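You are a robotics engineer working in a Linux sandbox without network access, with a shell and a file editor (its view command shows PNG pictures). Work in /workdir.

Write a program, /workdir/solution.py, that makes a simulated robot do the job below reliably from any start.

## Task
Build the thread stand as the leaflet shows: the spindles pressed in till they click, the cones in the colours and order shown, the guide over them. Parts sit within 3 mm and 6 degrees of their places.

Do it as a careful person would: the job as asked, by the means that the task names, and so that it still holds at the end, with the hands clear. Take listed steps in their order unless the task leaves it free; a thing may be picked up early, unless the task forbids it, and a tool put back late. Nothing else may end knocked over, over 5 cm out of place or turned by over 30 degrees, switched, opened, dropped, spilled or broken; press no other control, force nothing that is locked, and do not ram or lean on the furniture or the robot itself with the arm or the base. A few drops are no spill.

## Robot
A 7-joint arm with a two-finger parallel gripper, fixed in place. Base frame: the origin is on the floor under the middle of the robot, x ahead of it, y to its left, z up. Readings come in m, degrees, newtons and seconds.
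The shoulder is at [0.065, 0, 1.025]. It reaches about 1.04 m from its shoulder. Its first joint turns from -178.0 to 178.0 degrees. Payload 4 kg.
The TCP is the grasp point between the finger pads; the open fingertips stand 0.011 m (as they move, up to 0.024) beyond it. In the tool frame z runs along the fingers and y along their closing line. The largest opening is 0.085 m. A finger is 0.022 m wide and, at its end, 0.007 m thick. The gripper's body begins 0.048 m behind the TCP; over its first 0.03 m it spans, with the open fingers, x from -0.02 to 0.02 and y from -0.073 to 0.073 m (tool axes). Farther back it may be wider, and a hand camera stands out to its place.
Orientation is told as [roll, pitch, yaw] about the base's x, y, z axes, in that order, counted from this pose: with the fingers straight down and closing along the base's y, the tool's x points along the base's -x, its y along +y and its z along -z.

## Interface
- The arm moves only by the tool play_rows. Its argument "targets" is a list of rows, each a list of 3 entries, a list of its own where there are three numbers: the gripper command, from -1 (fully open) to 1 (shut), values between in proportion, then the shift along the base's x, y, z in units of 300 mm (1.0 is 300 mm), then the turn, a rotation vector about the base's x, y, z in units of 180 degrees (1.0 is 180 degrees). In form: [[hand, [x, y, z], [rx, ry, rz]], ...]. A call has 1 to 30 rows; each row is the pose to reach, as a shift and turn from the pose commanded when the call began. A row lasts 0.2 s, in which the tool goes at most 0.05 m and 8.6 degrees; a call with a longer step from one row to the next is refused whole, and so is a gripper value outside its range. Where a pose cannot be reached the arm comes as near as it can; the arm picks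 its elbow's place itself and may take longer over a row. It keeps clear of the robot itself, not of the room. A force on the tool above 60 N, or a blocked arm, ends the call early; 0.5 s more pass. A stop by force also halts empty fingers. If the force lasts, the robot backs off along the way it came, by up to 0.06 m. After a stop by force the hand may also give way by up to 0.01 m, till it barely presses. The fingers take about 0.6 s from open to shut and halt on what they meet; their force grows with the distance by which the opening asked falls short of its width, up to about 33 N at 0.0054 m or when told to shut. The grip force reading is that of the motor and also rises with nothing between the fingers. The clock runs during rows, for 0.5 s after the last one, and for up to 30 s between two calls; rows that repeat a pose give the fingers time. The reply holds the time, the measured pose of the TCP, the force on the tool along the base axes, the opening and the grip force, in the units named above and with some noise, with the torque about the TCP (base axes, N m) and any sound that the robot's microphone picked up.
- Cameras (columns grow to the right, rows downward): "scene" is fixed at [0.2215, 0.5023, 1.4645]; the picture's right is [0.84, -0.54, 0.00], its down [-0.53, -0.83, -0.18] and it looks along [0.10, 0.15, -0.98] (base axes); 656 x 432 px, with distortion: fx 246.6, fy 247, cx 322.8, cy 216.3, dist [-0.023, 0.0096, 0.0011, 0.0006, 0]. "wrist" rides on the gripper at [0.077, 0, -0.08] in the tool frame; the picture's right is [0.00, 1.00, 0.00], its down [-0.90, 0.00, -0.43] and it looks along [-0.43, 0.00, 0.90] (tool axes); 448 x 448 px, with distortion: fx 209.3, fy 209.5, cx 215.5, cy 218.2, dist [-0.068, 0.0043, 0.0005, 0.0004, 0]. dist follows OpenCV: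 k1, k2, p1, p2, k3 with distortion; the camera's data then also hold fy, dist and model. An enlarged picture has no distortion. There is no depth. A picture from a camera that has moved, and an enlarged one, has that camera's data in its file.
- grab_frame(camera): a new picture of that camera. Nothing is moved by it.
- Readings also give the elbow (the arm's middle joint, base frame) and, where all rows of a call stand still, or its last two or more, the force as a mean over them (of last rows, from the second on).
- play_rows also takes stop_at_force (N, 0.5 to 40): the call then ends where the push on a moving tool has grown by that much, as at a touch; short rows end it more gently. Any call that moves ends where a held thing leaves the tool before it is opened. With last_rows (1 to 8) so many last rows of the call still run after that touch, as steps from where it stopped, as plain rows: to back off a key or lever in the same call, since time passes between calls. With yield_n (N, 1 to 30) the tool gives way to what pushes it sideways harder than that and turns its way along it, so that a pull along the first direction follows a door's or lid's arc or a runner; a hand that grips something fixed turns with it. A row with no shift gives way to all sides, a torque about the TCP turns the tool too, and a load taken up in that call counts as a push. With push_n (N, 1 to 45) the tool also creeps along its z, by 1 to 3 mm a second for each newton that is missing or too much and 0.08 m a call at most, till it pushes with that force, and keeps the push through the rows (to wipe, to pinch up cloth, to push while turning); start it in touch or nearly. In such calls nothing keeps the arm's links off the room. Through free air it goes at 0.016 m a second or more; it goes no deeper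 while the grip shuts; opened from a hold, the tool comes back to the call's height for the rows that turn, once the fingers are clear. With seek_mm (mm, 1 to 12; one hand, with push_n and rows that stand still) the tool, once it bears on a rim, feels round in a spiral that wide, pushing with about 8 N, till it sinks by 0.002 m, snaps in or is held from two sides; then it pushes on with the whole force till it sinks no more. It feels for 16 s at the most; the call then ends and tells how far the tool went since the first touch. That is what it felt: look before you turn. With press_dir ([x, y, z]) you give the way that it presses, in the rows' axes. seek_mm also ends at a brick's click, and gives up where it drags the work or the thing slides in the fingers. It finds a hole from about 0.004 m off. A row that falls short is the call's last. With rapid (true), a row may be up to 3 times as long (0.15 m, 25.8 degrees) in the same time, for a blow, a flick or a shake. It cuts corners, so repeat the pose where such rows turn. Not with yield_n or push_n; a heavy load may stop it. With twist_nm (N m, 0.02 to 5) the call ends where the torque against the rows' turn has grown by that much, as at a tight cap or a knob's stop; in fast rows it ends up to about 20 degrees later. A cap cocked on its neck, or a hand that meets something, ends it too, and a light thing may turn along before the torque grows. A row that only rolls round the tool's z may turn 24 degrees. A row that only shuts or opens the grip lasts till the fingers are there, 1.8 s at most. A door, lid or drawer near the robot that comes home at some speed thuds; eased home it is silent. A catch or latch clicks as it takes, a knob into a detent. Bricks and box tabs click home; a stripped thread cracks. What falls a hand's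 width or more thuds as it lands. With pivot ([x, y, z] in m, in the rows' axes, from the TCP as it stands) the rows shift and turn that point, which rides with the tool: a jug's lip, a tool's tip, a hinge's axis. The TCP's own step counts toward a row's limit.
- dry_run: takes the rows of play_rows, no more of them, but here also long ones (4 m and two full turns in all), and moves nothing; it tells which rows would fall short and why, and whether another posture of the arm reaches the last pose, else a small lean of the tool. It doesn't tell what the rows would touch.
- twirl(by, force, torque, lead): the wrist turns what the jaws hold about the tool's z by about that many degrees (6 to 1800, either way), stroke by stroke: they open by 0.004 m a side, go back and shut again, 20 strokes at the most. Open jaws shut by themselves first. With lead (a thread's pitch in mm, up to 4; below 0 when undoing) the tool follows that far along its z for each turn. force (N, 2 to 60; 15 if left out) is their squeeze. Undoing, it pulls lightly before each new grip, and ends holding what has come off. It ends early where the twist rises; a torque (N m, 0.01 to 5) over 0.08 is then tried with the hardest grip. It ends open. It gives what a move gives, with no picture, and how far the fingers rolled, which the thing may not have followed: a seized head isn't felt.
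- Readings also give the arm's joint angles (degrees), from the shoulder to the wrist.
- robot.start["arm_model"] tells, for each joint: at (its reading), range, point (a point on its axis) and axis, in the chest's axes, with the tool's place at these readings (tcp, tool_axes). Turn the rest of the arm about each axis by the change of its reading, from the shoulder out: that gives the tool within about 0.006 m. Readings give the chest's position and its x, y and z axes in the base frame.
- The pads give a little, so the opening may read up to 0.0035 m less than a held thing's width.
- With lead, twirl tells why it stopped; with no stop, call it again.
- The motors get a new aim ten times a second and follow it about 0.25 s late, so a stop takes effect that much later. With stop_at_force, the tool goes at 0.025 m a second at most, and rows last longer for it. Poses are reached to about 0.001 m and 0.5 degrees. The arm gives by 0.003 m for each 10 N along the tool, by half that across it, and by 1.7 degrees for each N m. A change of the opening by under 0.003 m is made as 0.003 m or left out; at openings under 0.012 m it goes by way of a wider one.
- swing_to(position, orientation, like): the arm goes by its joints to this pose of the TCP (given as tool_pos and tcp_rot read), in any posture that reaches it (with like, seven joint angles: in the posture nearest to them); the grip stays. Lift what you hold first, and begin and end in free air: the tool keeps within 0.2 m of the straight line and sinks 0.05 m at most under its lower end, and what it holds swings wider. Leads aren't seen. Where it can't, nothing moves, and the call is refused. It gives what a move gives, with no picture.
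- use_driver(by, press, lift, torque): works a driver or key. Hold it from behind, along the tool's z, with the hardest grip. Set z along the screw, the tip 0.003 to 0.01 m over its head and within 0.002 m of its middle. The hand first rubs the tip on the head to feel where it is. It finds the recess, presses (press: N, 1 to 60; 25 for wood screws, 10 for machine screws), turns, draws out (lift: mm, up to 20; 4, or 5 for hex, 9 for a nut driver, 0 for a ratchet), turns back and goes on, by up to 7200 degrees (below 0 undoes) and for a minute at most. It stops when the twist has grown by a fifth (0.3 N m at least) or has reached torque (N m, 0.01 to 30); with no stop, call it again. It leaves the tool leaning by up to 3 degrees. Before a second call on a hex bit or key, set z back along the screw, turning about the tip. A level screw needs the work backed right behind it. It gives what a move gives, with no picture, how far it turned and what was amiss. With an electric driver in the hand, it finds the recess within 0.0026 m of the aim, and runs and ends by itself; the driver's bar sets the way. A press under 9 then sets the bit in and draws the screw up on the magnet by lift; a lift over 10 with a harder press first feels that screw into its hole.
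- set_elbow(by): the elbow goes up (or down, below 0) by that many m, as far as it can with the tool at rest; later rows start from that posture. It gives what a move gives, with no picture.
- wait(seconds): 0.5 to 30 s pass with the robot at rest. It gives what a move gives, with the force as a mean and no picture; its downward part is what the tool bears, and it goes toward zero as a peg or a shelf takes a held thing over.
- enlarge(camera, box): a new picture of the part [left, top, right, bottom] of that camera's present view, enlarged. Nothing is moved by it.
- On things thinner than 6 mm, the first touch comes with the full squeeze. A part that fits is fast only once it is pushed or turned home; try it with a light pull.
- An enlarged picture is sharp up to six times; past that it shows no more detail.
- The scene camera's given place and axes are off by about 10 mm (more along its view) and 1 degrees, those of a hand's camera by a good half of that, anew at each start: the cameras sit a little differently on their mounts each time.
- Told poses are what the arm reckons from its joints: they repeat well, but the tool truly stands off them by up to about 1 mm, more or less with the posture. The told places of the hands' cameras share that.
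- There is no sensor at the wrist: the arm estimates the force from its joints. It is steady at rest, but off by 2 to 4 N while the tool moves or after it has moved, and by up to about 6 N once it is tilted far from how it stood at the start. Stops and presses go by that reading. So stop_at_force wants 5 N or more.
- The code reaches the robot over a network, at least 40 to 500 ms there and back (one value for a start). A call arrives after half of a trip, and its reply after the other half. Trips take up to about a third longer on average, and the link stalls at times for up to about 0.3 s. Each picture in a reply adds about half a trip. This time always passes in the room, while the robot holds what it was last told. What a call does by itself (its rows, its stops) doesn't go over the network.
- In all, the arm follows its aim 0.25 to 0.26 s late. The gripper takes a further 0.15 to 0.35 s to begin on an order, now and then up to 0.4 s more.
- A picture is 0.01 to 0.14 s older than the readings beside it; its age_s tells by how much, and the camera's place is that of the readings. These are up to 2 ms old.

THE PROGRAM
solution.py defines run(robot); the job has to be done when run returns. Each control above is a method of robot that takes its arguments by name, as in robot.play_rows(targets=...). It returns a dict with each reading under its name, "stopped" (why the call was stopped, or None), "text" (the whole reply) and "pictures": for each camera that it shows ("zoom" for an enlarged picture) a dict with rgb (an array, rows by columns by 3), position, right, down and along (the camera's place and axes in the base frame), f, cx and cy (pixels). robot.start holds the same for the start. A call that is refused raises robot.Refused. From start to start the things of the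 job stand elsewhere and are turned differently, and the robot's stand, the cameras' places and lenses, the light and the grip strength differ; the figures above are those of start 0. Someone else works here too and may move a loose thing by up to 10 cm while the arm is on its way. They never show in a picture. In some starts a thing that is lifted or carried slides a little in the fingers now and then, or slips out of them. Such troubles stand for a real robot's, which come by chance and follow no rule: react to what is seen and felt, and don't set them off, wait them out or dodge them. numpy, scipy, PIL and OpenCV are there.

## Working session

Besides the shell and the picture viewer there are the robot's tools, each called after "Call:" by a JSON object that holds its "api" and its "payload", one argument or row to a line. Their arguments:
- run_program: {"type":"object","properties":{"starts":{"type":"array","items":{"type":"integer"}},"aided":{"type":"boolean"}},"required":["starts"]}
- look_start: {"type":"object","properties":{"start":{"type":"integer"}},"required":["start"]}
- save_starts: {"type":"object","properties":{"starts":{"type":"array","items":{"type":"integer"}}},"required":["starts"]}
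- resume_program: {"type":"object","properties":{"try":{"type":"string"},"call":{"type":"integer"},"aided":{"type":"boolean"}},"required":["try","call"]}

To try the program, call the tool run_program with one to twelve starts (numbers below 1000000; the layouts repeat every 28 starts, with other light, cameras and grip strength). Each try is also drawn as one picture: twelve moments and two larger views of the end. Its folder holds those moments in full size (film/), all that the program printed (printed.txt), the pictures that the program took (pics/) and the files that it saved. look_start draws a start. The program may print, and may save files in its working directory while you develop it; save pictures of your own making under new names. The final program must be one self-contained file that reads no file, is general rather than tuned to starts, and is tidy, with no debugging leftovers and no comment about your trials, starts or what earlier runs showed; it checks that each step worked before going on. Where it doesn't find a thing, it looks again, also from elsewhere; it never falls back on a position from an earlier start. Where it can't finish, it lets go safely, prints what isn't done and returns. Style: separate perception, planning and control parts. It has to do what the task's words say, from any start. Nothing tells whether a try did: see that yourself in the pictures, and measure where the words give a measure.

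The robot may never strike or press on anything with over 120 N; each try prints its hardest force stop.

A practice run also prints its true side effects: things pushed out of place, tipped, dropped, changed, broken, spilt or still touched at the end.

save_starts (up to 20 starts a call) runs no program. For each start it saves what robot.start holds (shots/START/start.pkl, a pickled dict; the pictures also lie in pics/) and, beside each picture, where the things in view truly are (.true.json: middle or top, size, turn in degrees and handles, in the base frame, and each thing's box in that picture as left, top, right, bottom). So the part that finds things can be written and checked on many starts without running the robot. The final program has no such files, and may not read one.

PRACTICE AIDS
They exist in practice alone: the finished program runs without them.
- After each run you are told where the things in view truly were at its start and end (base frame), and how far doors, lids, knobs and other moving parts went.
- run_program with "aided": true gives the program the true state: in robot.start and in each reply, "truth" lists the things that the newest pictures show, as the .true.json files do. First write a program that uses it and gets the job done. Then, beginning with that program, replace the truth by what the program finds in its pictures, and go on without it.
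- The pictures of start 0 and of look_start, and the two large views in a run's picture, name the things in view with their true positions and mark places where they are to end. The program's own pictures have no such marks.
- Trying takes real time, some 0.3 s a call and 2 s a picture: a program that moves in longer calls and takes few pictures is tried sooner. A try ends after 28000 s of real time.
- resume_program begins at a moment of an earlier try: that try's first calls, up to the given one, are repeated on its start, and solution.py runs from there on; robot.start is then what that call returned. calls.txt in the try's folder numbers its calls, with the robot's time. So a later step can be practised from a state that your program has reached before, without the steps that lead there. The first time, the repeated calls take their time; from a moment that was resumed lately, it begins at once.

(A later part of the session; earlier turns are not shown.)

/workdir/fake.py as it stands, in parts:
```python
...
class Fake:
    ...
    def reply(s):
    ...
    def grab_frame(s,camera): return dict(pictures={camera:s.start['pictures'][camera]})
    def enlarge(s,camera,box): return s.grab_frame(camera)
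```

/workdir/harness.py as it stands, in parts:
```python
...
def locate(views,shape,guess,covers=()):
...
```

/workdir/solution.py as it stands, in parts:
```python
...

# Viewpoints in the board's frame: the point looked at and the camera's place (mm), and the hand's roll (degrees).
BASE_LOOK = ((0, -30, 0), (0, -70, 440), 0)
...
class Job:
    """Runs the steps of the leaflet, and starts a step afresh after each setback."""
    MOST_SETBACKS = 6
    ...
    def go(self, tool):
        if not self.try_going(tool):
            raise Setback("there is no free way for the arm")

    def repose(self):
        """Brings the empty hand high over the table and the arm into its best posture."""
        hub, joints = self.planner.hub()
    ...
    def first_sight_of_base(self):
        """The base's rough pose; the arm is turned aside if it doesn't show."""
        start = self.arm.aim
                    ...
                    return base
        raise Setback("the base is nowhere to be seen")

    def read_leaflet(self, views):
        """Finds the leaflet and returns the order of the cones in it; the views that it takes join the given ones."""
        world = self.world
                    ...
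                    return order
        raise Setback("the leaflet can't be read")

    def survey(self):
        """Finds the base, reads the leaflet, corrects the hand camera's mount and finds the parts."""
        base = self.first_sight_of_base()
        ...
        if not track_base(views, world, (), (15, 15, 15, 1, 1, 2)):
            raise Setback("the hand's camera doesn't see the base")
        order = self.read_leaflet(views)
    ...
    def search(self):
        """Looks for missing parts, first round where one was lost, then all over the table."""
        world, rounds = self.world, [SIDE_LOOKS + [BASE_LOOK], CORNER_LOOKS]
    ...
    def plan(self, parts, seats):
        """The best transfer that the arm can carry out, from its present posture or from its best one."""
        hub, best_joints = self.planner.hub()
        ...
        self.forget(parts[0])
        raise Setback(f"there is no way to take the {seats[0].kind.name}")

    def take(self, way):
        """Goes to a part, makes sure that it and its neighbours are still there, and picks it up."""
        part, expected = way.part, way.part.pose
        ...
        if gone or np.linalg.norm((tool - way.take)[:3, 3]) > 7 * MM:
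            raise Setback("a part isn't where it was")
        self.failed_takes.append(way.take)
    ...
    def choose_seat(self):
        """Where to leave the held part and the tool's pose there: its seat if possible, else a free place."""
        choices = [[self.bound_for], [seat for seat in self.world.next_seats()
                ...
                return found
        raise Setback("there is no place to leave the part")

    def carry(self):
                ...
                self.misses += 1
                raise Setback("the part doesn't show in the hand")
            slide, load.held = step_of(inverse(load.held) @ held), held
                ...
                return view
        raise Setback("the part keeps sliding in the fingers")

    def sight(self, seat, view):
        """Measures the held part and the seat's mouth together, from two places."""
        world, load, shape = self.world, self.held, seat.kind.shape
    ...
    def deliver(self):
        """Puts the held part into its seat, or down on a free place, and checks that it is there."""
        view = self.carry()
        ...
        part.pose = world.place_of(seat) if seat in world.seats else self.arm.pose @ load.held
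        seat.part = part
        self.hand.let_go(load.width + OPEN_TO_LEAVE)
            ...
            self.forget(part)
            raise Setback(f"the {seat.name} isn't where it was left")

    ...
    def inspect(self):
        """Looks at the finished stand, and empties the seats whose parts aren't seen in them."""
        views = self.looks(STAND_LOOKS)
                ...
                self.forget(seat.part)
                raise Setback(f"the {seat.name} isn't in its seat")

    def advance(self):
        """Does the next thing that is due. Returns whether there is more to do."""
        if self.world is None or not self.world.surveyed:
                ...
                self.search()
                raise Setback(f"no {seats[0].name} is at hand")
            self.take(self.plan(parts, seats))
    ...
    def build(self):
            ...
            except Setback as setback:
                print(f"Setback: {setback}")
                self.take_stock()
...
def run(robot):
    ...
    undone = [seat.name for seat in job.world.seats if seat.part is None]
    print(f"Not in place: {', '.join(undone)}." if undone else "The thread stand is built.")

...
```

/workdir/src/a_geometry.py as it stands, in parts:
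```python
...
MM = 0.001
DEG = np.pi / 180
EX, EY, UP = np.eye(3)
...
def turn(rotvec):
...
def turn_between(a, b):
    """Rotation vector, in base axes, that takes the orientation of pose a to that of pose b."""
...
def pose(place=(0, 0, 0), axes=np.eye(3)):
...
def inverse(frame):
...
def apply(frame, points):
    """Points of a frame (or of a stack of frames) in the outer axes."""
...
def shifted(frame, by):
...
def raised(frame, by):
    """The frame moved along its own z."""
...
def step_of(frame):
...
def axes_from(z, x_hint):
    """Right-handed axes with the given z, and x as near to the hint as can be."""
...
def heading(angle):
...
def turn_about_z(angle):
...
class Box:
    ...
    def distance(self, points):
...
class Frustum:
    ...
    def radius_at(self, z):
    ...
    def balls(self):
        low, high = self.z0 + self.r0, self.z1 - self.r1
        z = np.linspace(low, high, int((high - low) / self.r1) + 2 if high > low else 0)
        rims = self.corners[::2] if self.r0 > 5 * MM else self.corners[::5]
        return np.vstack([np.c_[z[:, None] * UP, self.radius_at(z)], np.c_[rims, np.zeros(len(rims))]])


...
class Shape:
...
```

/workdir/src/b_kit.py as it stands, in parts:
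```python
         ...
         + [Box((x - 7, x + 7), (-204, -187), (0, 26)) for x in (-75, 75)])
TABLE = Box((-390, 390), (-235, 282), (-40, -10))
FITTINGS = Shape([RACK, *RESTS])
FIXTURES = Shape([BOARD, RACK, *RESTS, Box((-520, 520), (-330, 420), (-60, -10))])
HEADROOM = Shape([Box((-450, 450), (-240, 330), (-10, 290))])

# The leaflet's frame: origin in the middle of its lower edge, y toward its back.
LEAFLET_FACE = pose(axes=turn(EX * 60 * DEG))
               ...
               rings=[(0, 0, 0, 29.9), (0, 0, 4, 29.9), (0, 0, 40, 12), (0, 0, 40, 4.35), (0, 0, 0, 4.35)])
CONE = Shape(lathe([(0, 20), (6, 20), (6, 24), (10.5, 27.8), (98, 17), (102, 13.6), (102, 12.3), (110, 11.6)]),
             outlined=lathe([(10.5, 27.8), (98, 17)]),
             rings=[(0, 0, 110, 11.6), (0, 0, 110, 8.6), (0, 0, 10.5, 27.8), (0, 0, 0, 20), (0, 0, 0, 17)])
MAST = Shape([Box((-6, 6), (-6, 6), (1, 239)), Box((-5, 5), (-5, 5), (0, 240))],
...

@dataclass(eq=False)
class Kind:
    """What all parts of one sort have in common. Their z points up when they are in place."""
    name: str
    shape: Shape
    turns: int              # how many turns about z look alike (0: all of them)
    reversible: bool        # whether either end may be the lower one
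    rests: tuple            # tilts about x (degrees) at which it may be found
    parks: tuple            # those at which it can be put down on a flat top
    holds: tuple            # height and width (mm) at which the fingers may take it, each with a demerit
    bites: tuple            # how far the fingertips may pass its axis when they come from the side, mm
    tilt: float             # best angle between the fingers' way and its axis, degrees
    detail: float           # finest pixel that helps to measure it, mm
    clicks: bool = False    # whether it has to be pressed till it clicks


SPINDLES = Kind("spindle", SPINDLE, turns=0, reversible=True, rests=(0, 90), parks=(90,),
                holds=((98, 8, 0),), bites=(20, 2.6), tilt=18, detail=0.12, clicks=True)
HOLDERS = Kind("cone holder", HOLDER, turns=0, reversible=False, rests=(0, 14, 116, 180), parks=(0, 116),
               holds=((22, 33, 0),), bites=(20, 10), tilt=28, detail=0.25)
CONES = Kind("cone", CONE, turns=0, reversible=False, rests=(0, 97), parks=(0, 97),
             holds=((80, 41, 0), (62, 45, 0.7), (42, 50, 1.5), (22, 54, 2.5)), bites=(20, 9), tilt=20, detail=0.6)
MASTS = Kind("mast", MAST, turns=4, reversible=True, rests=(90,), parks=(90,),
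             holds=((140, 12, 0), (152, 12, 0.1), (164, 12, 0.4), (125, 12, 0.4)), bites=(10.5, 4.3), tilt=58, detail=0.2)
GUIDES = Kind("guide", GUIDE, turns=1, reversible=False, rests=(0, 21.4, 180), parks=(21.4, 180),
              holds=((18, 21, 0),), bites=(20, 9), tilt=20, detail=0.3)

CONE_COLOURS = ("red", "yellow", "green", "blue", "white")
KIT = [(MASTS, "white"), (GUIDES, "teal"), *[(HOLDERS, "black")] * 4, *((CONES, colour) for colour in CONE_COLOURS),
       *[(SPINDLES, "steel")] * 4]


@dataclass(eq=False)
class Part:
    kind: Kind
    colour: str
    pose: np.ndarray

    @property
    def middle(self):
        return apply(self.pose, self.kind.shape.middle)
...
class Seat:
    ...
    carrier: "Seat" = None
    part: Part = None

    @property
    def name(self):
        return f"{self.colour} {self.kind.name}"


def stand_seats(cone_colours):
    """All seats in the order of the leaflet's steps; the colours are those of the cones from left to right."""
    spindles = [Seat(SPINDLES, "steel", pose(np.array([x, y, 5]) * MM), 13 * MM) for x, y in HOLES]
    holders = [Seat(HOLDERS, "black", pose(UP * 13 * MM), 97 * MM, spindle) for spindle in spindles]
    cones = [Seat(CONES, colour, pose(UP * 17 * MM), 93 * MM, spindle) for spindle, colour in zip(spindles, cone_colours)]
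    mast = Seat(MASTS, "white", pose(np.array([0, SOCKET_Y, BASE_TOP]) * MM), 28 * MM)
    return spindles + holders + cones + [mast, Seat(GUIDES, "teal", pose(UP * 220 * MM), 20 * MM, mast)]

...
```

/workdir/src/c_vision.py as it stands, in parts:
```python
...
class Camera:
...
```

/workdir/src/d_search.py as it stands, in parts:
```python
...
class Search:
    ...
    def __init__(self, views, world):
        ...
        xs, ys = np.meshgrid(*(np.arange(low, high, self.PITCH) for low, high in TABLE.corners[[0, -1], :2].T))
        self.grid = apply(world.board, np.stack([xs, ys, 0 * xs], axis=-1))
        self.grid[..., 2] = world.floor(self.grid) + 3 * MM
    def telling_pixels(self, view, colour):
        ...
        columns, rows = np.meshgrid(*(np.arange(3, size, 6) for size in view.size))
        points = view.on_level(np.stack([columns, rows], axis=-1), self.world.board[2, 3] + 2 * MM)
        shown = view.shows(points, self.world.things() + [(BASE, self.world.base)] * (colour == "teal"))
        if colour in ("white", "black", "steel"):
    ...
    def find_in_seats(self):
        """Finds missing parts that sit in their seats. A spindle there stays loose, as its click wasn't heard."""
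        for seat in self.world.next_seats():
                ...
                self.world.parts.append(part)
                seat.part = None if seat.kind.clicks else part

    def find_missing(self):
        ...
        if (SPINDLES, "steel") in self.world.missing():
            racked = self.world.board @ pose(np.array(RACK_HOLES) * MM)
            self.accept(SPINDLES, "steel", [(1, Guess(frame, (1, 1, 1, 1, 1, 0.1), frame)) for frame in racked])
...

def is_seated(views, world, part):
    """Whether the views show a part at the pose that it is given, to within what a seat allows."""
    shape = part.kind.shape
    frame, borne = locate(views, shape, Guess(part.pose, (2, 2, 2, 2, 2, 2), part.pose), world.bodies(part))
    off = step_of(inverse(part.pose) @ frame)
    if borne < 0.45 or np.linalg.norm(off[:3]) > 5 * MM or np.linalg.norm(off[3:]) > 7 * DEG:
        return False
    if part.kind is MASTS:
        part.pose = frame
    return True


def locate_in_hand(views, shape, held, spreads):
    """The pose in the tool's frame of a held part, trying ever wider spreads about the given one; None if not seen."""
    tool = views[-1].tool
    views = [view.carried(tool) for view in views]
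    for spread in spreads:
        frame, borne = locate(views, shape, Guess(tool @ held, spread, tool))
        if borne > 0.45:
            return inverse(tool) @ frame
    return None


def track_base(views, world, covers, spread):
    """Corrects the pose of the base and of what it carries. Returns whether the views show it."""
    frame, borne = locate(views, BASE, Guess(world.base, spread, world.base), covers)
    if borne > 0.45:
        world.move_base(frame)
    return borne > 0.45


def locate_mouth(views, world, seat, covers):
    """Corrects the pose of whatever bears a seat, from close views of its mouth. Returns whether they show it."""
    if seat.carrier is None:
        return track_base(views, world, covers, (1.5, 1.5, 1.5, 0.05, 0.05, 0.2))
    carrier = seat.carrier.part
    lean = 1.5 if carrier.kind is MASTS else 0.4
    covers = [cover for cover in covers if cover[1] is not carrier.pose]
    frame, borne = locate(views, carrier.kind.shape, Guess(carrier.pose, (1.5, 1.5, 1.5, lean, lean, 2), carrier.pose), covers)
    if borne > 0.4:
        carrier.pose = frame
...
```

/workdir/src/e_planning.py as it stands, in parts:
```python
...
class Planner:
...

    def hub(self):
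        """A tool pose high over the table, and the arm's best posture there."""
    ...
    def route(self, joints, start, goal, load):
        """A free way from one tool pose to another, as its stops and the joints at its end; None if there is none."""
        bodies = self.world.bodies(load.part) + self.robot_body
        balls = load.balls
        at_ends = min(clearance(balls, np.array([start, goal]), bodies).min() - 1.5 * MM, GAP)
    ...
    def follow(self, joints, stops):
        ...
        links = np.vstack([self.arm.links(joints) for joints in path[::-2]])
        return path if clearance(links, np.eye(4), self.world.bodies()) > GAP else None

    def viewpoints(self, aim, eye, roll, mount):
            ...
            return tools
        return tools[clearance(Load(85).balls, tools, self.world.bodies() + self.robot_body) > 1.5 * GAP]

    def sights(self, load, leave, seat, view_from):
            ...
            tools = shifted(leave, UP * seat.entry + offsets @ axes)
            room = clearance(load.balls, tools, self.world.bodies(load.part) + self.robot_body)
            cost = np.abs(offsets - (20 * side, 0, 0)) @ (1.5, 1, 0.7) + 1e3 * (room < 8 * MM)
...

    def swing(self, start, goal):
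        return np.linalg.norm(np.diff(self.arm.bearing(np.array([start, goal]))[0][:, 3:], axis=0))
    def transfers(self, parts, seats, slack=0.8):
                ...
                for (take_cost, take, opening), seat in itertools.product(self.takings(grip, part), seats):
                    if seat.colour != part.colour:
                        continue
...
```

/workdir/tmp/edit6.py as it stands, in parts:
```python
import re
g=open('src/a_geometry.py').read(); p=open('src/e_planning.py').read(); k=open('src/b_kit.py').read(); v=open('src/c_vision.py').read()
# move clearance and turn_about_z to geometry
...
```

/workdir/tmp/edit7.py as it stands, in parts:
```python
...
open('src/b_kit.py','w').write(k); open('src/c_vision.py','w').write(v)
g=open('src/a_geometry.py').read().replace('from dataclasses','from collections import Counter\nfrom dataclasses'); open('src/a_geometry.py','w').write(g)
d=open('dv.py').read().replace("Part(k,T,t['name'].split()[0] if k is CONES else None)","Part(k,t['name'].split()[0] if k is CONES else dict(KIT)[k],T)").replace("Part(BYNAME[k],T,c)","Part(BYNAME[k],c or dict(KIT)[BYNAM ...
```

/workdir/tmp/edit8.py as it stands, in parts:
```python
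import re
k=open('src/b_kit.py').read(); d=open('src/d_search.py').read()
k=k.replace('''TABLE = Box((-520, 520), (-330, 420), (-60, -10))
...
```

View /workdir/tmp/u5.png

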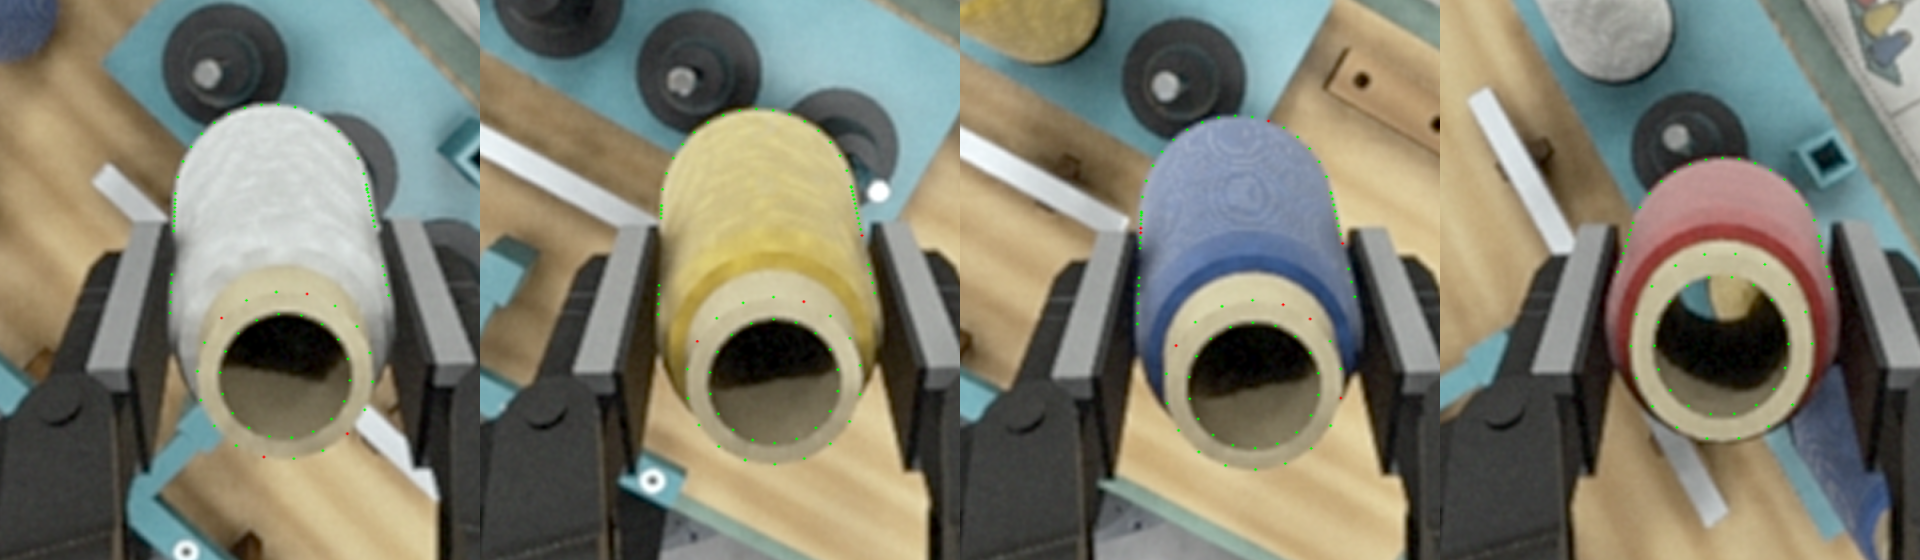

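```bash
cd /workdir && cp -r src tmp/src_015 && python3 - <<'E'
import re
def sub(path,old,new,count=1):
    s=open(path).read(); assert old in s,(path,old); open(path,'w').write(s.replace(old,new) if count==0 else s.replace(old,new,count))
A,B,D,P='src/a_geometry.py','src/b_kit.py','src/d_search.py','src/e_planning.py'
sub(A,'''        z = np.linspace(low, high, int((high - low) / self.r1) + 2 if high > low else 0)
        rims = self.corners[::2] if self.r0 > 5 * MM else self.corners[::5]
        return np.vstack([np.c_[z[:, None] * UP, self.radius_at(z)], np.c_[rims, np.zeros(len(rims))]])
''','''        z = np.linspace(low, high, int((high - low) / self.r1) + 2) if high > low else np.r_[self.z0 + self.z1] / 2
        core = z[:, None] * UP
        rims = self.corners[::2] if self.r0 > 5 * MM else self.corners[::5]
        return np.vstack([np.c_[core, -self.distance(core)], np.c_[rims, np.zeros(len(rims))]])
''')
sub(B,'(98, 17), (102, 13.6)','(98, 17.3), (102, 13.6)'); sub(B,'(10.5, 27.8), (98, 17)])','(10.5, 27.8), (98, 17.3)])'); sub(B,'(0, 0, 110, 8.6)','(0, 0, 110, 8.65)')
s=open(B).read(); i=s.index('@dataclass\nclass World:')
s=s[:i]+'''@dataclass
class World:
    """What is known of the things on the table. The table's frame is where the base was at first."""
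    table: np.ndarray
    base: np.ndarray
    leaflet: np.ndarray = None
    parts: list = field(default_factory=list)
    seats: list = field(default_factory=list)

    def fixtures(self):
        return [(TABLE_AND_BEYOND, self.table), (JOB_BOARD, self.base), (BASE, self.base)]

    def things(self, *without):
        """The leaflet and the parts, as (shape, pose)."""
        leaflet = [] if self.leaflet is None else [(LEAFLET, self.leaflet)]
        return leaflet + [(part.kind.shape, part.pose) for part in self.parts if part not in without]

    def bodies(self, *without):
        return self.fixtures() + self.things(*without)

    def unknown(self):
        """The room that is left for things that haven't been surveyed yet, as (shape, pose)."""
        return [] if self.seats else [(HEADROOM, shifted(self.table, -UP * 160 * MM * (self.leaflet is not None)))]

    def loose(self):
        return [part for part in self.parts if all(seat.part is not part for seat in self.seats)]

    def next_seats(self):
        """The empty seats of the leaflet's first step that isn't done."""
        empty = [seat for seat in self.seats if seat.part is None]
        return [seat for seat in empty if seat.kind is empty[0].kind]

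    def move_base(self, frame):
        for seat in self.seats:
            if seat.part is not None:
                seat.part.pose = frame @ inverse(self.base) @ seat.part.pose
        self.base = frame

    def wants(self, part):
        """Whether the stand has an empty seat for such a part."""
        return any(seat.part is None and seat.takes(part) for seat in self.seats)

    def place_of(self, seat):
        """A part's pose in a seat; on a carrier that leans, upright under the carrier's top."""
        if seat.carrier is None:
            return self.base @ seat.offset
        mouth = raised(seat.carrier.part.pose @ seat.offset, seat.entry)
        return pose(mouth[:3, 3] - UP * seat.entry, axes_from(UP, mouth[:3, 0]))

    def mouth_of(self, seat):
        return self.place_of(seat)[:3, 3] + UP * seat.entry

    def missing(self):
        """The parts of the kit whose place is unknown, as (kind, colour)."""
        return list((Counter(KIT) - Counter((part.kind, part.colour) for part in self.parts)).elements())

    def floor(self, points):
        """The height of the table, the board or the base under points."""
        heights = np.zeros(points.shape[:-1])
        for box, frame in ((TABLE, self.table), (BOARD, self.base), (BASE_PLATE, self.base)):
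            local = apply(inverse(frame), points) - box.centre
            over = (np.abs(local) < box.half)[..., :2].all(-1) | (box is TABLE)
            heights[over] = frame[2, 3] + box.centre[2] + box.half[2]
        return heights
'''
open(B,'w').write(s)
sub(B,'''TABLE = Box((-390, 390), (-235, 282), (-40, -10))
FITTINGS = Shape([RACK, *RESTS])
FIXTURES = Shape([BOARD, RACK, *RESTS, Box((-520, 520), (-330, 420), (-60, -10))])
''','''FITTINGS = Shape([RACK, *RESTS])
JOB_BOARD = Shape([BOARD, RACK, *RESTS])
TABLE = Box((-390, 390), (-235, 282), (-40, -10))
TABLE_AND_BEYOND = Shape([Box((-520, 520), (-330, 420), (-60, -10))])
''')
sub(B,'''    part: Part = None

    @property
    def name(self):
        return f"{self.colour} {self.kind.name}"
''','''    part: Part = None
    pressed: bool = False   # whether a part that clicks has been pressed home

    @property
    def name(self):
        return f"{self.colour} {self.kind.name}"

    @property
    def done(self):
        return self.part is not None and (self.pressed or not self.kind.clicks)

    def takes(self, part):
        return (self.kind, self.colour) == (part.kind, part.colour)
''')
sub(B,'Seat(HOLDERS, "black", pose(UP * 13 * MM), 97 * MM, spindle)','Seat(HOLDERS, "black", pose(UP * 13 * MM), 97 * MM, spindle)')
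# search
sub(D,'self.world.board @ pose(np.array(RACK_HOLES)','self.world.base @ pose(np.array(RACK_HOLES)')
sub(D,'world.board','world.table',0)
sub(D,'''        """Finds missing parts that sit in their seats. A spindle there stays loose, as its click wasn't heard."""''','''        """Finds missing parts that sit in their seats."""''')
sub(D,'seat.part = None if seat.kind.clicks else part','seat.part = part')
s=open(D).read(); i=s.index('def is_seated(')
s=s[:i]+'''def is_seated(views, world, part):
    """Whether the views show a part at the pose that it is given, to within the play of what bears it."""
    sway = 2 + 12 * (part.pose - world.base)[2, 3]
    guess = Guess(part.pose, (sway, sway, 2, 2, 2, 2), part.pose)
    frame, borne = locate(views, part.kind.shape, guess, world.bodies(part))
    off = step_of(inverse(part.pose) @ frame)
    if borne < 0.4 or np.hypot(*off[:2]) > 2.2 * sway * MM or abs(off[2]) > 4 * MM or np.linalg.norm(off[3:]) > 7 * DEG:
        return False
    if part.kind is MASTS:
        part.pose = frame
    return True


def locate_in_hand(views, shape, held):
    """The pose in the tool's frame of a held part, near the given one; None if it doesn't show.

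    The hand's camera can hardly tell a shift along its line of sight, so it takes a part to have slid downward
    if anywhere, or else to have swung about the closing line.
    """
    tool = views[-1].tool
    views = [view.carried(tool) for view in views]
    pads = pose(tool[:3, 3], axes_from(UP, np.cross(tool[:3, 1], UP)))
    frame, borne = locate(views, shape, Guess(tool @ held, (1, 0.7, 7, 1, 2.5, 1), pads))
    if borne < 0.55:
        swung = locate(views, shape, Guess(tool @ held, (6, 2, 10, 3, 20, 3), pads))
        frame, borne = swung if swung[1] > borne + 0.1 else (frame, borne)
    if np.abs(step_of(inverse(pads) @ frame @ inverse(tool @ held) @ pads)[:3]).max() < 3.5 * MM:
        firm = locate(views, shape, Guess(tool @ held, (1.5, 0.7, 0.4, 1, 2.5, 1), pads))
        frame, borne = firm if firm[1] > borne - 0.05 else (frame, borne)
    return inverse(tool) @ frame if borne > 0.45 else None


def track_base(views, world, spread, without=None):
    """Corrects the pose of the base and of what it carries. Returns whether the views show it."""
    frame, borne = locate(views, BASE, Guess(world.base, spread, world.base), world.things(without))
    if borne > 0.45:
        world.move_base(frame)
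    return borne > 0.45


def locate_mouth(views, world, seat, held_part):
    """Corrects the pose of whatever bears a seat, from close views of its mouth. Returns whether they show it."""
    if seat.carrier is None:
        return track_base(views, world, (1.5, 1.5, 1.5, 0.05, 0.05, 0.2), held_part)
    carrier = seat.carrier.part
    lean = 1.5 if carrier.kind is MASTS else 0.4
    guess = Guess(carrier.pose, (1.5, 1.5, 1.5, lean, lean, 2), carrier.pose)
    frame, borne = locate(views, carrier.kind.shape, guess, world.bodies(held_part, carrier))
    if borne > 0.4:
        carrier.pose = frame
    return borne > 0.4
'''
open(D,'w').write(s)
# planning
sub(P,'self.world.board','self.world.base',0)
sub(P,'''    def hub(self):''','''    def obstacles(self, *without):
        return self.world.bodies(*without) + self.world.unknown() + self.robot_body

    def hub(self):''')
sub(P,'bodies = self.world.bodies(load.part) + self.robot_body\n        balls = load.balls','bodies, balls = self.obstacles(load.part), load.balls')
sub(P,'clearance(links, np.eye(4), self.world.bodies()) > GAP','clearance(links, np.eye(4), self.world.bodies() + self.world.unknown()) > GAP')
sub(P,'tools, self.world.bodies() + self.robot_body)','tools, self.obstacles())')
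sub(P,'self.world.bodies(load.part) + self.robot_body)','self.obstacles(load.part))')
sub(P,'''                    if seat.colour != part.colour:''','''                    if not seat.takes(part):''')
sub(P,'''    def swing(self, start, goal):''','''    def pressings(self, part):
        """Tool poses, the best first, at which the shut fingertips stand on the top of an upright part."""
        top = pose(UP * part.kind.shape.high[2])
        tips = [raised(top @ pose(axes=turn(-EY * tilt * DEG) @ DOWNWARD), -fingertip(0) * MM) for tilt in (0, 7, 14)]
        tools = part.pose @ likenesses(part.kind) @ np.array(tips)[:, None]
        costs = [self.stances(poses, 0, 0, 0, part) + k for k, poses in enumerate(tools)]
        return tools.reshape(-1, 4, 4)[np.argsort(np.ravel(costs))[:np.isfinite(costs).sum()]]

    def swing(self, start, goal):''')
E
cat > src/f_control.py <<'E'
from e_planning import *  # LINK

# ======================================================================================================
# Control
# ======================================================================================================

READ_AXES = np.diag([-1.0, 1.0, -1.0])   # the tool's axes where its orientation reads 0, 0, 0
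FULL_WIDTH = 85                          # the fingers' largest opening, mm
OVER = 6 * MM                            # how far over a seat's mouth the felt way down begins
# Where to try a mouth, one place after the other: at its middle, then on two rings round it.
HOPS = np.vstack([np.zeros(3), heading(np.arange(6) * 60 * DEG) * 1.8 * MM,
                  heading((np.arange(6) + 0.5) * 60 * DEG) * 3.2 * MM])


class Setback(Exception):
    """A step didn't work out, and can be tried again after a new look."""


class Arm:
    """Moves the tool and the fingers, and keeps the latest readings.

    aim, opening: the commanded pose and the commanded opening (mm); pose, width: the measured ones.
    """

    def __init__(self, robot):
        self.robot, self.kinematics = robot, Kinematics(robot.start)
        self.clicked, self.held_width = False, None
        self.note(robot.start)
        self.aim, self.opening = self.pose, FULL_WIDTH

    def note(self, reply):
        axes = Rotation.from_euler("xyz", reply["tcp_rot"], degrees=True).as_matrix() @ READ_AXES
        self.pose, self.joints = pose(reply["tool_pos"], axes), np.radians(reply["joint angles"])
        self.width, self.force = reply["width"] / MM, np.array(reply["wrist_force"])
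        self.stopped = reply["stopped"]
        self.clicked |= "snap" in str(reply.get("heard"))

    def call(self, control, **arguments):
        try:
            self.note(control(**arguments))
        except self.robot.Refused as refusal:
            raise Setback(f"the robot refused a move ({refusal})") from refusal

    @property
    def holds(self):
        return self.held_width is not None and self.width > 0.35 * self.held_width

    def off(self, tool):
        return np.linalg.norm((self.pose - tool)[:3, 3])

    def play(self, tools, **options):
        """Runs through tool poses that are a row apart. Returns whether it got to the last one without a stop."""
        fingers = float(1 - 2 * self.opening / FULL_WIDTH)
        for first in range(0, len(tools), 30):
            batch = tools[first:first + 30]
            shifts, turns = (batch[:, :3, 3] - self.aim[:3, 3]) / 0.3, turn_between(self.aim, batch) / np.pi
            rows = [[fingers, shift.tolist(), turn_.tolist()] for shift, turn_ in zip(shifts, turns)]
            self.call(self.robot.play_rows, targets=rows, **options)
            self.aim = self.pose if self.stopped else batch[-1]
            if self.held_width is not None and not self.holds:
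                raise Setback("the part slipped out of the fingers")
            if self.stopped:
                return False
        return True

    def move(self, stops, pace=1.0, fingers_first=False):
        """Goes through the stops in free air and comes to rest."""
        stops = [self.aim] + [b for a, b in itertools.pairwise([self.aim, *stops]) if np.abs(a - b).max() > 1e-5]
        tools = self.kinematics.sweep(stops, eased=True, pace=pace) if len(stops) > 1 else np.array(stops)
        arrived = self.play(np.array([self.aim] * fingers_first + [*tools, tools[-1]]))
        off = self.off(stops[-1])
        self.aim = self.pose if off > 2.5 * MM else shifted(self.aim, 0.25 * (self.pose - self.aim)[:3, 3])
        if not arrived or off > 8 * MM:
            raise Setback(f"the arm was held up ({self.stopped or 'out of reach'})")

    def feel(self, start, way, depths, force):
        """Goes to a nearby pose and from there through the depths along a direction, till it meets the force."""
        tools = [*self.kinematics.sweep([self.aim, start]), *shifted(start, np.multiply.outer(depths, way))]
        free = self.play(np.array(tools), stop_at_force=force)
        if not free:
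            self.aim = shifted(start, way * ((self.pose - start)[:3, 3] @ way))
        return free

    def shift(self, by):
        """A short straight step, in touch or not."""
        self.play(np.array([shifted(self.aim, by)] * 2))

    def ease_off(self):
        """Stops pushing on what the tool touches."""
        if self.off(self.aim) > 2.5 * MM:
            self.move([self.pose], pace=0.3)

    def shut(self):
        self.opening = 0
        self.play(np.array([self.aim] * 2))

    def wait(self, seconds):
        self.call(self.robot.wait, seconds=seconds)

    def swing(self, tool, joints):
        """Goes by the joints to a pose and a posture."""
        angles = Rotation.from_matrix(tool[:3, :3] @ READ_AXES).as_euler("xyz", degrees=True)
        self.call(self.robot.swing_to, position=tool[:3, 3].tolist(), orientation=angles.tolist(),
                  like=np.degrees(joints).tolist())
        self.aim = tool if self.off(tool) < 2.5 * MM else self.pose


def creep(length, slowly=0.0):
    """Depths for a felt move over a length, in short steps over its first stretch."""
    return np.r_[np.arange(2 * MM, slowly, 2 * MM), np.linspace(slowly, length, int((length - slowly) / (20 * MM)) + 2)[1:]]


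class Hand:
    """The moves that are made in touch with things."""
    TOUCH = 7           # force that counts as a touch, N
    PUSH = 16           # push that a gripped part bears without sliding in the fingers, N
    FIRM = 50           # hardest push with the fingertips, N

    def __init__(self, arm):
        self.arm = arm

    def height_over(self, tool):
        return self.arm.pose[2, 3] - tool[2, 3]

    def take(self, tool, width):
        """From where it hovers, grips a part of this width (mm) at a tool pose and lifts it."""
        arm, hover, opening = self.arm, raised(tool, -HOVER), self.arm.opening
        arm.feel(hover, tool[:3, 2], creep(HOVER), self.TOUCH)
        if arm.off(tool) > 3 * MM:
            arm.move([hover], pace=0.5)
            raise Setback("the hand met something on its way to the part")
        arm.shut()
        if not max(width - 9, 0.35 * width) < arm.width < width + 5:
            self.let_go(opening)
            raise Setback("the fingers didn't close on the part")
        arm.held_width = width
        if not arm.feel(arm.aim, UP, creep(LIFT), 2 * self.TOUCH) and arm.holds:
            arm.move([tool], pace=0.3)
            self.let_go(opening)
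            raise Setback("the part is caught on something")

    def let_go(self, opening):
        """Opens to a width (mm) and backs away along the fingers."""
        arm = self.arm
        arm.ease_off()
        arm.opening, arm.held_width = min(opening, FULL_WIDTH), None
        arm.move([raised(arm.aim, -HOVER)], pace=0.6, fingers_first=True)

    def lower(self, tool, entry, foot):
        """Lowers the held part along the upright line through a tool pose, until it bears on something.

        foot: the part's lower end in the tool's frame, which is kept on its line though the tool leans a little.
        """
        arm = self.arm
        lean = (arm.aim - arm.pose)[:3, :3] @ foot
        start = pose(tool[:3, 3] + lean + UP * (entry + OVER), arm.aim[:3, :3])
        arm.feel(start, -UP, creep(OVER + entry + 16 * MM, slowly=2 * OVER), self.TOUCH)

    def insert(self, tool, seat, foot, tries):
        """From over its mouth, brings the held part into a seat, where the tool has this pose."""
        arm, arm.clicked = self.arm, False
        for hop in HOPS[:tries]:
            self.lower(shifted(tool, hop), seat.entry, foot)
            if arm.clicked or self.height_over(tool) < seat.entry - 5 * MM:
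                break
            arm.move([shifted(arm.aim, UP * (min(seat.entry, 15 * MM) + OVER))], pace=0.5)
        else:
            raise Setback(f"the {seat.name} didn't find its way in")
        if not arm.clicked and (seat.kind.clicks or self.height_over(tool) > 3 * MM):
            arm.feel(arm.aim, -UP, creep(self.height_over(tool) + 26 * MM, slowly=14 * MM), self.PUSH)
        if not arm.clicked and self.height_over(tool) > 4 * MM:
            if arm.feel(arm.aim, UP, creep(seat.entry + 2 * GAP - self.height_over(tool)), self.PUSH):
                raise Setback(f"the {seat.name} didn't go home")

    def press(self, tool):
        """From over a tool pose, pushes straight down with the shut fingertips, till it clicks or at the hardest.

        Returns whether what it pressed on is now as low as the pose says.
        """
        arm, arm.clicked, unloaded = self.arm, False, self.arm.force
        above = arm.aim
        arm.feel(above, -UP, creep(self.height_over(tool) + 12 * MM), self.TOUCH)
        start = arm.pose
        for _ in range(16):
            missing = self.FIRM - (arm.force - unloaded)[2]
            if arm.clicked or missing < 1 or self.height_over(tool) < -7 * MM:
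                break
            arm.shift((start - arm.pose)[:3, 3] * (1, 1, 0) - UP * np.clip(0.6 * missing, 1.5, 5) * MM)
        arm.ease_off()
        home = arm.clicked or abs(self.height_over(tool)) < 2.5 * MM
        arm.move([above], pace=0.5)
        return home


class Eyes:
    """Takes pictures with the hand's camera and the fixed one."""

    def __init__(self, robot, arm):
        self.robot, self.arm, self.camera = robot, arm, Camera()
        self.first = View(robot.start["pictures"]["wrist"], self.camera, arm.pose, self.hand())

    @property
    def mount(self):
        """The hand camera's pose in the tool's frame."""
        return inverse(self.first.tool) @ self.first.pose

    def hand(self):
        return hand_shape(int(round(self.arm.width)))

    def from_pose(self, tool):
        """A stand-in for the view from a tool pose, to tell what it would show."""
        return self.first.carried(tool, self.hand())

    def view(self, reply):
        view = View(*reply["pictures"].values(), self.camera)
        view.tool = view.told @ inverse(self.first.told) @ self.first.tool
        view.covers = [(self.hand(), view.tool)]
        return view

    def look(self):
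        return self.view(self.robot.grab_frame(camera="wrist"))

    def look_closely(self, points, detail=0.0):
        """An enlarged picture that holds the points, with pixels no finer than `detail` (m) there."""
        view = self.from_pose(self.arm.pose)
        pixels = np.clip(view.project(points), 0, view.size)
        finest = detail / view.pixel_size(points.mean(0)) * view.size.min()
        side = int(np.clip(max(np.ptp(pixels, axis=0).max() + 24, finest), view.size.min() / 5.5, view.size.min()))
        corner = np.clip((pixels.min(0) + pixels.max(0) - side) / 2, 0, view.size - side).astype(int)
        return self.view(self.robot.enlarge(camera="wrist", box=[*corner.tolist(), *(corner + side).tolist()]))

    def look_at(self, kind, frame):
        """A whole picture and, where its pixels are too coarse for a part at this pose, an enlarged one."""
        views = [self.look()]
        if kind.fine:
            views.append(self.look_closely(apply(frame, kind.shape.corners), kind.detail * MM))
        return views

    def look_from_above(self):
        return View(self.robot.grab_frame(camera="scene")["pictures"]["scene"], Camera())
E
python3 - <<'E'
def sub(path,old,new,count=1):
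    s=open(path).read(); assert old in s,(path,old); open(path,'w').write(s.replace(old,new) if count==0 else s.replace(old,new,count))
B='/workdir/src/b_kit.py'
sub(B,'''    clicks: bool = False    # whether it has to be pressed till it clicks
''','''    fine: bool = True       # whether it takes enlarged pictures to handle it
    clicks: bool = False    # whether it has to be pressed till it clicks
''')
sub(B,'bites=(20, 9), tilt=20, detail=0.6)','bites=(20, 9), tilt=20, detail=0.6,\n             fine=False)')
E
cat > src/g_job.py <<'E'
from f_control import *  # LINK

# ======================================================================================================
# The job
# ======================================================================================================

# Viewpoints in the table's frame: the point looked at and the camera's place (mm), and the hand's roll (degrees).
BASE_LOOK = ((0, -30, 0), (0, -70, 440), 0)
LEAFLET_LOOKS = [((30, 110, 90), (30, -190, 420), 0), ((60, 110, 50), (120, -150, 330), 0)]
SIDE_LOOKS = [((-250, -40, 20), (-290, -70, 360), 60), ((0, -70, 0), (150, -200, 240), 0),
              ((170, -50, 0), (260, -90, 300), -70)]
CORNER_LOOKS = [((280, -140, 0), (240, -150, 330), 0), ((290, 130, 0), (300, 20, 330), 0),
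                ((-280, 130, 20), (-270, -10, 340), 0), ((-280, -140, 20), (-250, -170, 330), 0)]
STAND_LOOKS = [((0, -15, 120), (-110, -260, 380), 0), ((0, -15, 120), (150, -250, 380), 0)]


class Job:
    """Runs the steps of the leaflet, and starts a step afresh after each setback."""
    MOST_SETBACKS = 10

    def __init__(self, robot):
        self.arm = Arm(robot)
        self.hand, self.eyes = Hand(self.arm), Eyes(robot, self.arm)
        self.world = self.planner = None
        self.held = None          # the load while a part is in the hand
        self.bound_for = None     # the seat that it is meant for
        self.misses = 0           # how often it has failed to go in
        self.lost_at = None       # where a missing part was last known
        self.failed_takes = []

    # Getting about

    @property
    def load(self):
        return self.held or Load(max(self.arm.width, self.arm.opening))

    def try_going(self, tool):
        way = self.planner.route(self.arm.joints, self.arm.aim, tool, self.load)
        if way:
            self.arm.move(way[0])
        return bool(way)

    def go(self, tool):
        if not self.try_going(tool):
            raise Setback("there is no free way for the arm")

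    def repose(self):
        """Brings the empty hand high over the table and the arm into its best posture."""
        arm, (hub, joints) = self.arm, self.planner.hub()
        if not self.try_going(hub):
            for share in (1, 0.6, 0.3):
                higher = shifted(arm.aim, UP * share * max(hub[2, 3] - arm.aim[2, 3], 10 * MM))
                if arm.kinematics.follow(arm.joints, arm.kinematics.sweep([arm.aim, higher])) is not None:
                    arm.move([higher])
                    break
        if np.abs(arm.joints - joints).max() > 8 * DEG:
            arm.swing(hub, joints)

    def go_to_any(self, tools):
        """Goes to one of the first tool poses that it can reach, if need be from its best posture, and returns it."""
        for tool in tools[:6]:
            if self.try_going(tool):
                return tool
        self.repose()
        return next((tool for tool in tools[:30] if self.try_going(tool)), None)

    def looks(self, stations):
        """Views from those of the viewpoints that the arm can get to."""
        views, self.arm.opening = [], FULL_WIDTH
        for aim, eye, roll in stations:
            aim, eye = apply(self.world.table, np.array([aim, eye]) * MM)
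            if self.go_to_any(self.planner.viewpoints(aim, eye, roll * DEG, self.eyes.mount)) is not None:
                views.append(self.eyes.look())
        return views

    # Finding things

    def first_sight_of_base(self):
        """The base's rough pose; the arm is turned aside if it doesn't show."""
        start = self.arm.aim
        for aside in (0, -25, 15, -50):
            if aside:
                pivot = pose(self.arm.kinematics.shoulder)
                self.arm.move([shifted(pivot @ turn_about_z(aside * DEG) @ inverse(pivot) @ start, UP * 80 * MM)])
            for look in (self.eyes.look_from_above, self.eyes.look):
                base = find_base(look())
                if base is not None:
                    return base
        raise Setback("the base is nowhere to be seen")

    def read_leaflet(self, views):
        """Finds the leaflet and returns the order of the cones in it; the views that it takes join the given ones."""
        world = self.world
        for station in LEAFLET_LOOKS:
            views += self.looks([station])
            world.leaflet = find_leaflet(views, world.base)
            if world.leaflet is not None:
                close = self.eyes.look_closely(on_leaflet(world.leaflet, rectangle((-30, 130), (10, 110), 0)))
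                order = read_cone_order(close, world.leaflet)
                if order:
                    return order
        raise Setback("the leaflet can't be read")

    def survey(self):
        """Finds the base, reads the leaflet, corrects the hand camera's mount and finds the parts."""
        base = self.first_sight_of_base()
        world = self.world = World(base, base)
        self.planner = Planner(self.arm.kinematics, world)
        self.repose()
        views = self.looks([BASE_LOOK])
        if not track_base(views, world, (15, 15, 15, 1, 1, 2)):
            raise Setback("the hand's camera doesn't see the base")
        world.table = world.base
        order = self.read_leaflet(views)
        views += self.looks(SIDE_LOOKS)
        base = calibrate(views, world.base)
        world.table = world.base = pose(base[:3, 3], axes_from(UP, base[:3, 0]))
        leaflet = find_leaflet(views, world.base)
        world.leaflet = world.leaflet if leaflet is None else leaflet
        self.eyes.camera.white = paper_white(views, world.leaflet)
        Search(views, world).find_missing()
        if world.missing():
            Search(views + self.looks(CORNER_LOOKS), world).find_missing()
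        world.seats = stand_seats(order)

    def forget(self, part):
        self.lost_at = part.middle
        self.world.parts.remove(part)
        for seat in self.world.seats:
            if seat.part is part:
                seat.part, seat.pressed = None, False

    def search(self):
        """Looks for missing parts, first round where one was lost, then all over the table."""
        world, rounds = self.world, [SIDE_LOOKS + [BASE_LOOK], CORNER_LOOKS]
        if self.lost_at is not None:
            spot = apply(inverse(world.table), self.lost_at) / MM * (1, 1, 0)
            rounds.insert(0, [(spot, spot + (x, -70, 330), roll) for x, roll in ((-90, 30), (90, -30))])
        views = []
        for stations in rounds:
            for view in self.looks(stations):
                views.append(view)
                for part in vanished(view, world):
                    self.forget(part)
            Search(views, world).find_missing()
            if not world.missing():
                break
        self.lost_at = None

    # Moving a part

    def plan(self, parts, seats):
        """The best transfer that the arm can carry out, from its present posture or from its best one."""
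        hub, best_joints = self.planner.hub()
        for way in self.planner.options(parts, seats):
            if any(np.abs(way.take - failed).max() < 0.02 for failed in self.failed_takes):
                continue
            if self.planner.rehearse(self.arm.joints, self.arm.aim, way):
                return way
            if self.planner.rehearse(best_joints, hub, way):
                self.repose()
                return way
        self.failed_takes = []
        self.forget(parts[0])
        raise Setback(f"there is no way to take the {seats[0].kind.name}")

    def take(self, way):
        """Goes to a part, makes sure that it and its neighbours are still there, and picks it up."""
        part, expected = way.part, way.part.pose
        self.arm.opening = min(way.grip.width + way.opening, FULL_WIDTH)
        self.go(raised(way.take, -HOVER))
        views = self.eyes.look_at(part.kind, part.pose)
        gone = [] if relocate(views, self.world, part) else [part]
        gone += [other for other in vanished(views[0], self.world) if other is not part]
        for other in gone:
            self.forget(other)
        tool = part.pose @ inverse(expected) @ way.take
        if gone or np.linalg.norm((tool - way.take)[:3, 3]) > 7 * MM:
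            raise Setback("a part isn't where it was")
        self.failed_takes.append(way.take)
        self.held, self.bound_for, self.misses = way.load, way.seat, 0
        self.hand.take(tool, way.grip.width)
        self.failed_takes.pop()

    def choose_seat(self):
        """Where to leave the held part and the tool's pose there: its seat if possible, else a free place."""
        choices = [[self.bound_for], [seat for seat in self.world.next_seats() if seat.takes(self.held.part)]]
        for seats in choices * (self.misses < 3) + [None]:
            found = self.planner.delivery(self.arm.joints, self.arm.aim, self.held,
                                          self.planner.parkings(self.held.part) if seats is None else seats)
            if found:
                return found
        raise Setback("there is no place to leave the part")

    def measure_load(self, views):
        """Sees how the part lies in the hand, and returns how far that is from what was thought."""
        load, shape = self.held, self.held.part.kind.shape
        held = locate_in_hand(views, shape, load.held)
        if held is None:
            self.misses += 1
            raise Setback("the part doesn't show in the hand")
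        for view in views:
            view.covers.append((shape, view.tool @ held))
        slide, load.held = np.linalg.norm(apply(held, shape.corners) - apply(load.held, shape.corners), axis=1), held
        return slide.max()

    def carry(self):
        """Brings the held part over its seat, and looks at it and at the base there."""
        load = self.held
        for _ in range(3):
            self.bound_for, leave = self.choose_seat()
            self.go(shifted(leave, UP * (self.bound_for.entry + LIFT)))
            views = self.eyes.look_at(load.part.kind, self.arm.pose @ load.held)
            if self.measure_load(views) < 15 * MM:
                track_base(views[:1], self.world, (3, 3, 2, 0.1, 0.1, 1), load.part)
                return
        raise Setback("the part keeps sliding in the fingers")

    def sight(self, seat):
        """Measures the held part and the seat's mouth together, from two places."""
        world, load, shape = self.world, self.held, seat.kind.shape
        leave = self.planner.aligned(self.arm.aim, load, seat)
        end = shape.corners[np.linalg.norm(shape.corners, axis=1) < 115 * MM]
        mouth = world.mouth_of(seat) + heading(np.arange(4) * np.pi / 2) * 14 * MM
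        views = []
        for tool in self.planner.sights(load, leave, seat, self.eyes.from_pose):
            self.go(tool)
            points = np.vstack([apply(self.arm.pose @ load.held, end), mouth])
            views.append(self.eyes.look_closely(points, seat.kind.detail * MM))
        self.measure_load(views)
        if not locate_mouth(views, world, seat, load.part) and not self.misses:
            self.misses += 1
            raise Setback(f"the seat of the {seat.name} doesn't show clearly")

    def deliver(self):
        """Puts the held part into its seat, or down on a free place, and checks that it is there."""
        self.carry()
        world, load, seat = self.world, self.held, self.bound_for
        for_good = seat in world.seats
        if for_good and seat.kind.fine:
            self.sight(seat)
        leave = self.planner.aligned(self.arm.aim, load, seat)
        self.go(shifted(leave, UP * (seat.entry + OVER)))
        self.misses += 1
        if for_good:
            self.hand.insert(leave, seat, load.held[:3, 3], tries=6 * self.misses - 5)
        else:
            self.hand.lower(leave, seat.entry, np.zeros(3))
        part, self.held = load.part, None
        part.pose = world.place_of(seat) if for_good else self.arm.pose @ load.held
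        seat.part, seat.pressed = part, self.arm.clicked
        self.hand.let_go(load.width + OPEN_TO_LEAVE)
        if not (is_seated if for_good else relocate)([self.eyes.look()], world, part) and not seat.pressed:
            self.forget(part)
            raise Setback(f"the {seat.name} isn't where it was left")

    def press_home(self, seat):
        """Presses a part that stands in its seat, but hasn't clicked, with the fingertips."""
        self.arm.opening, tools = 0, self.planner.pressings(seat.part)
        above = self.go_to_any(shifted(tools, UP * 2 * GAP))
        seat.pressed = above is not None and self.hand.press(shifted(above, -UP * 2 * GAP))
        if not seat.pressed:
            self.forget(seat.part)
            raise Setback(f"the {seat.name} can't be pressed home")

    # The whole

    def take_stock(self):
        """After a setback: gives things time to come to rest, and notes whether the part has left the hand."""
        if self.held is None:
            return
        self.arm.wait(1)
        if not self.arm.holds:
            if self.arm.held_width is not None:
                self.held.part.pose = self.arm.pose @ self.held.held
                self.forget(self.held.part)
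            self.held = self.arm.held_width = None

    def inspect(self):
        """Looks at the finished stand, and empties the seats whose parts aren't seen in them."""
        views = self.looks(STAND_LOOKS)
        for seat in self.world.seats:
            if seat.kind in (CONES, MASTS, GUIDES) and not is_seated(views, self.world, seat.part):
                self.forget(seat.part)
                raise Setback(f"the {seat.name} isn't in its seat")

    def advance(self):
        """Does the next thing that is due. Returns whether there is more to do."""
        world = self.world
        if world is None or not world.seats:
            self.survey()
        elif self.held is not None:
            self.deliver()
        elif self.lost_at is not None:
            self.search()
        elif unpressed := [seat for seat in world.seats if seat.part is not None and not seat.done]:
            self.press_home(unpressed[0])
        elif seats := world.next_seats():
            parts = [part for part in world.loose() if any(seat.takes(part) for seat in seats)]
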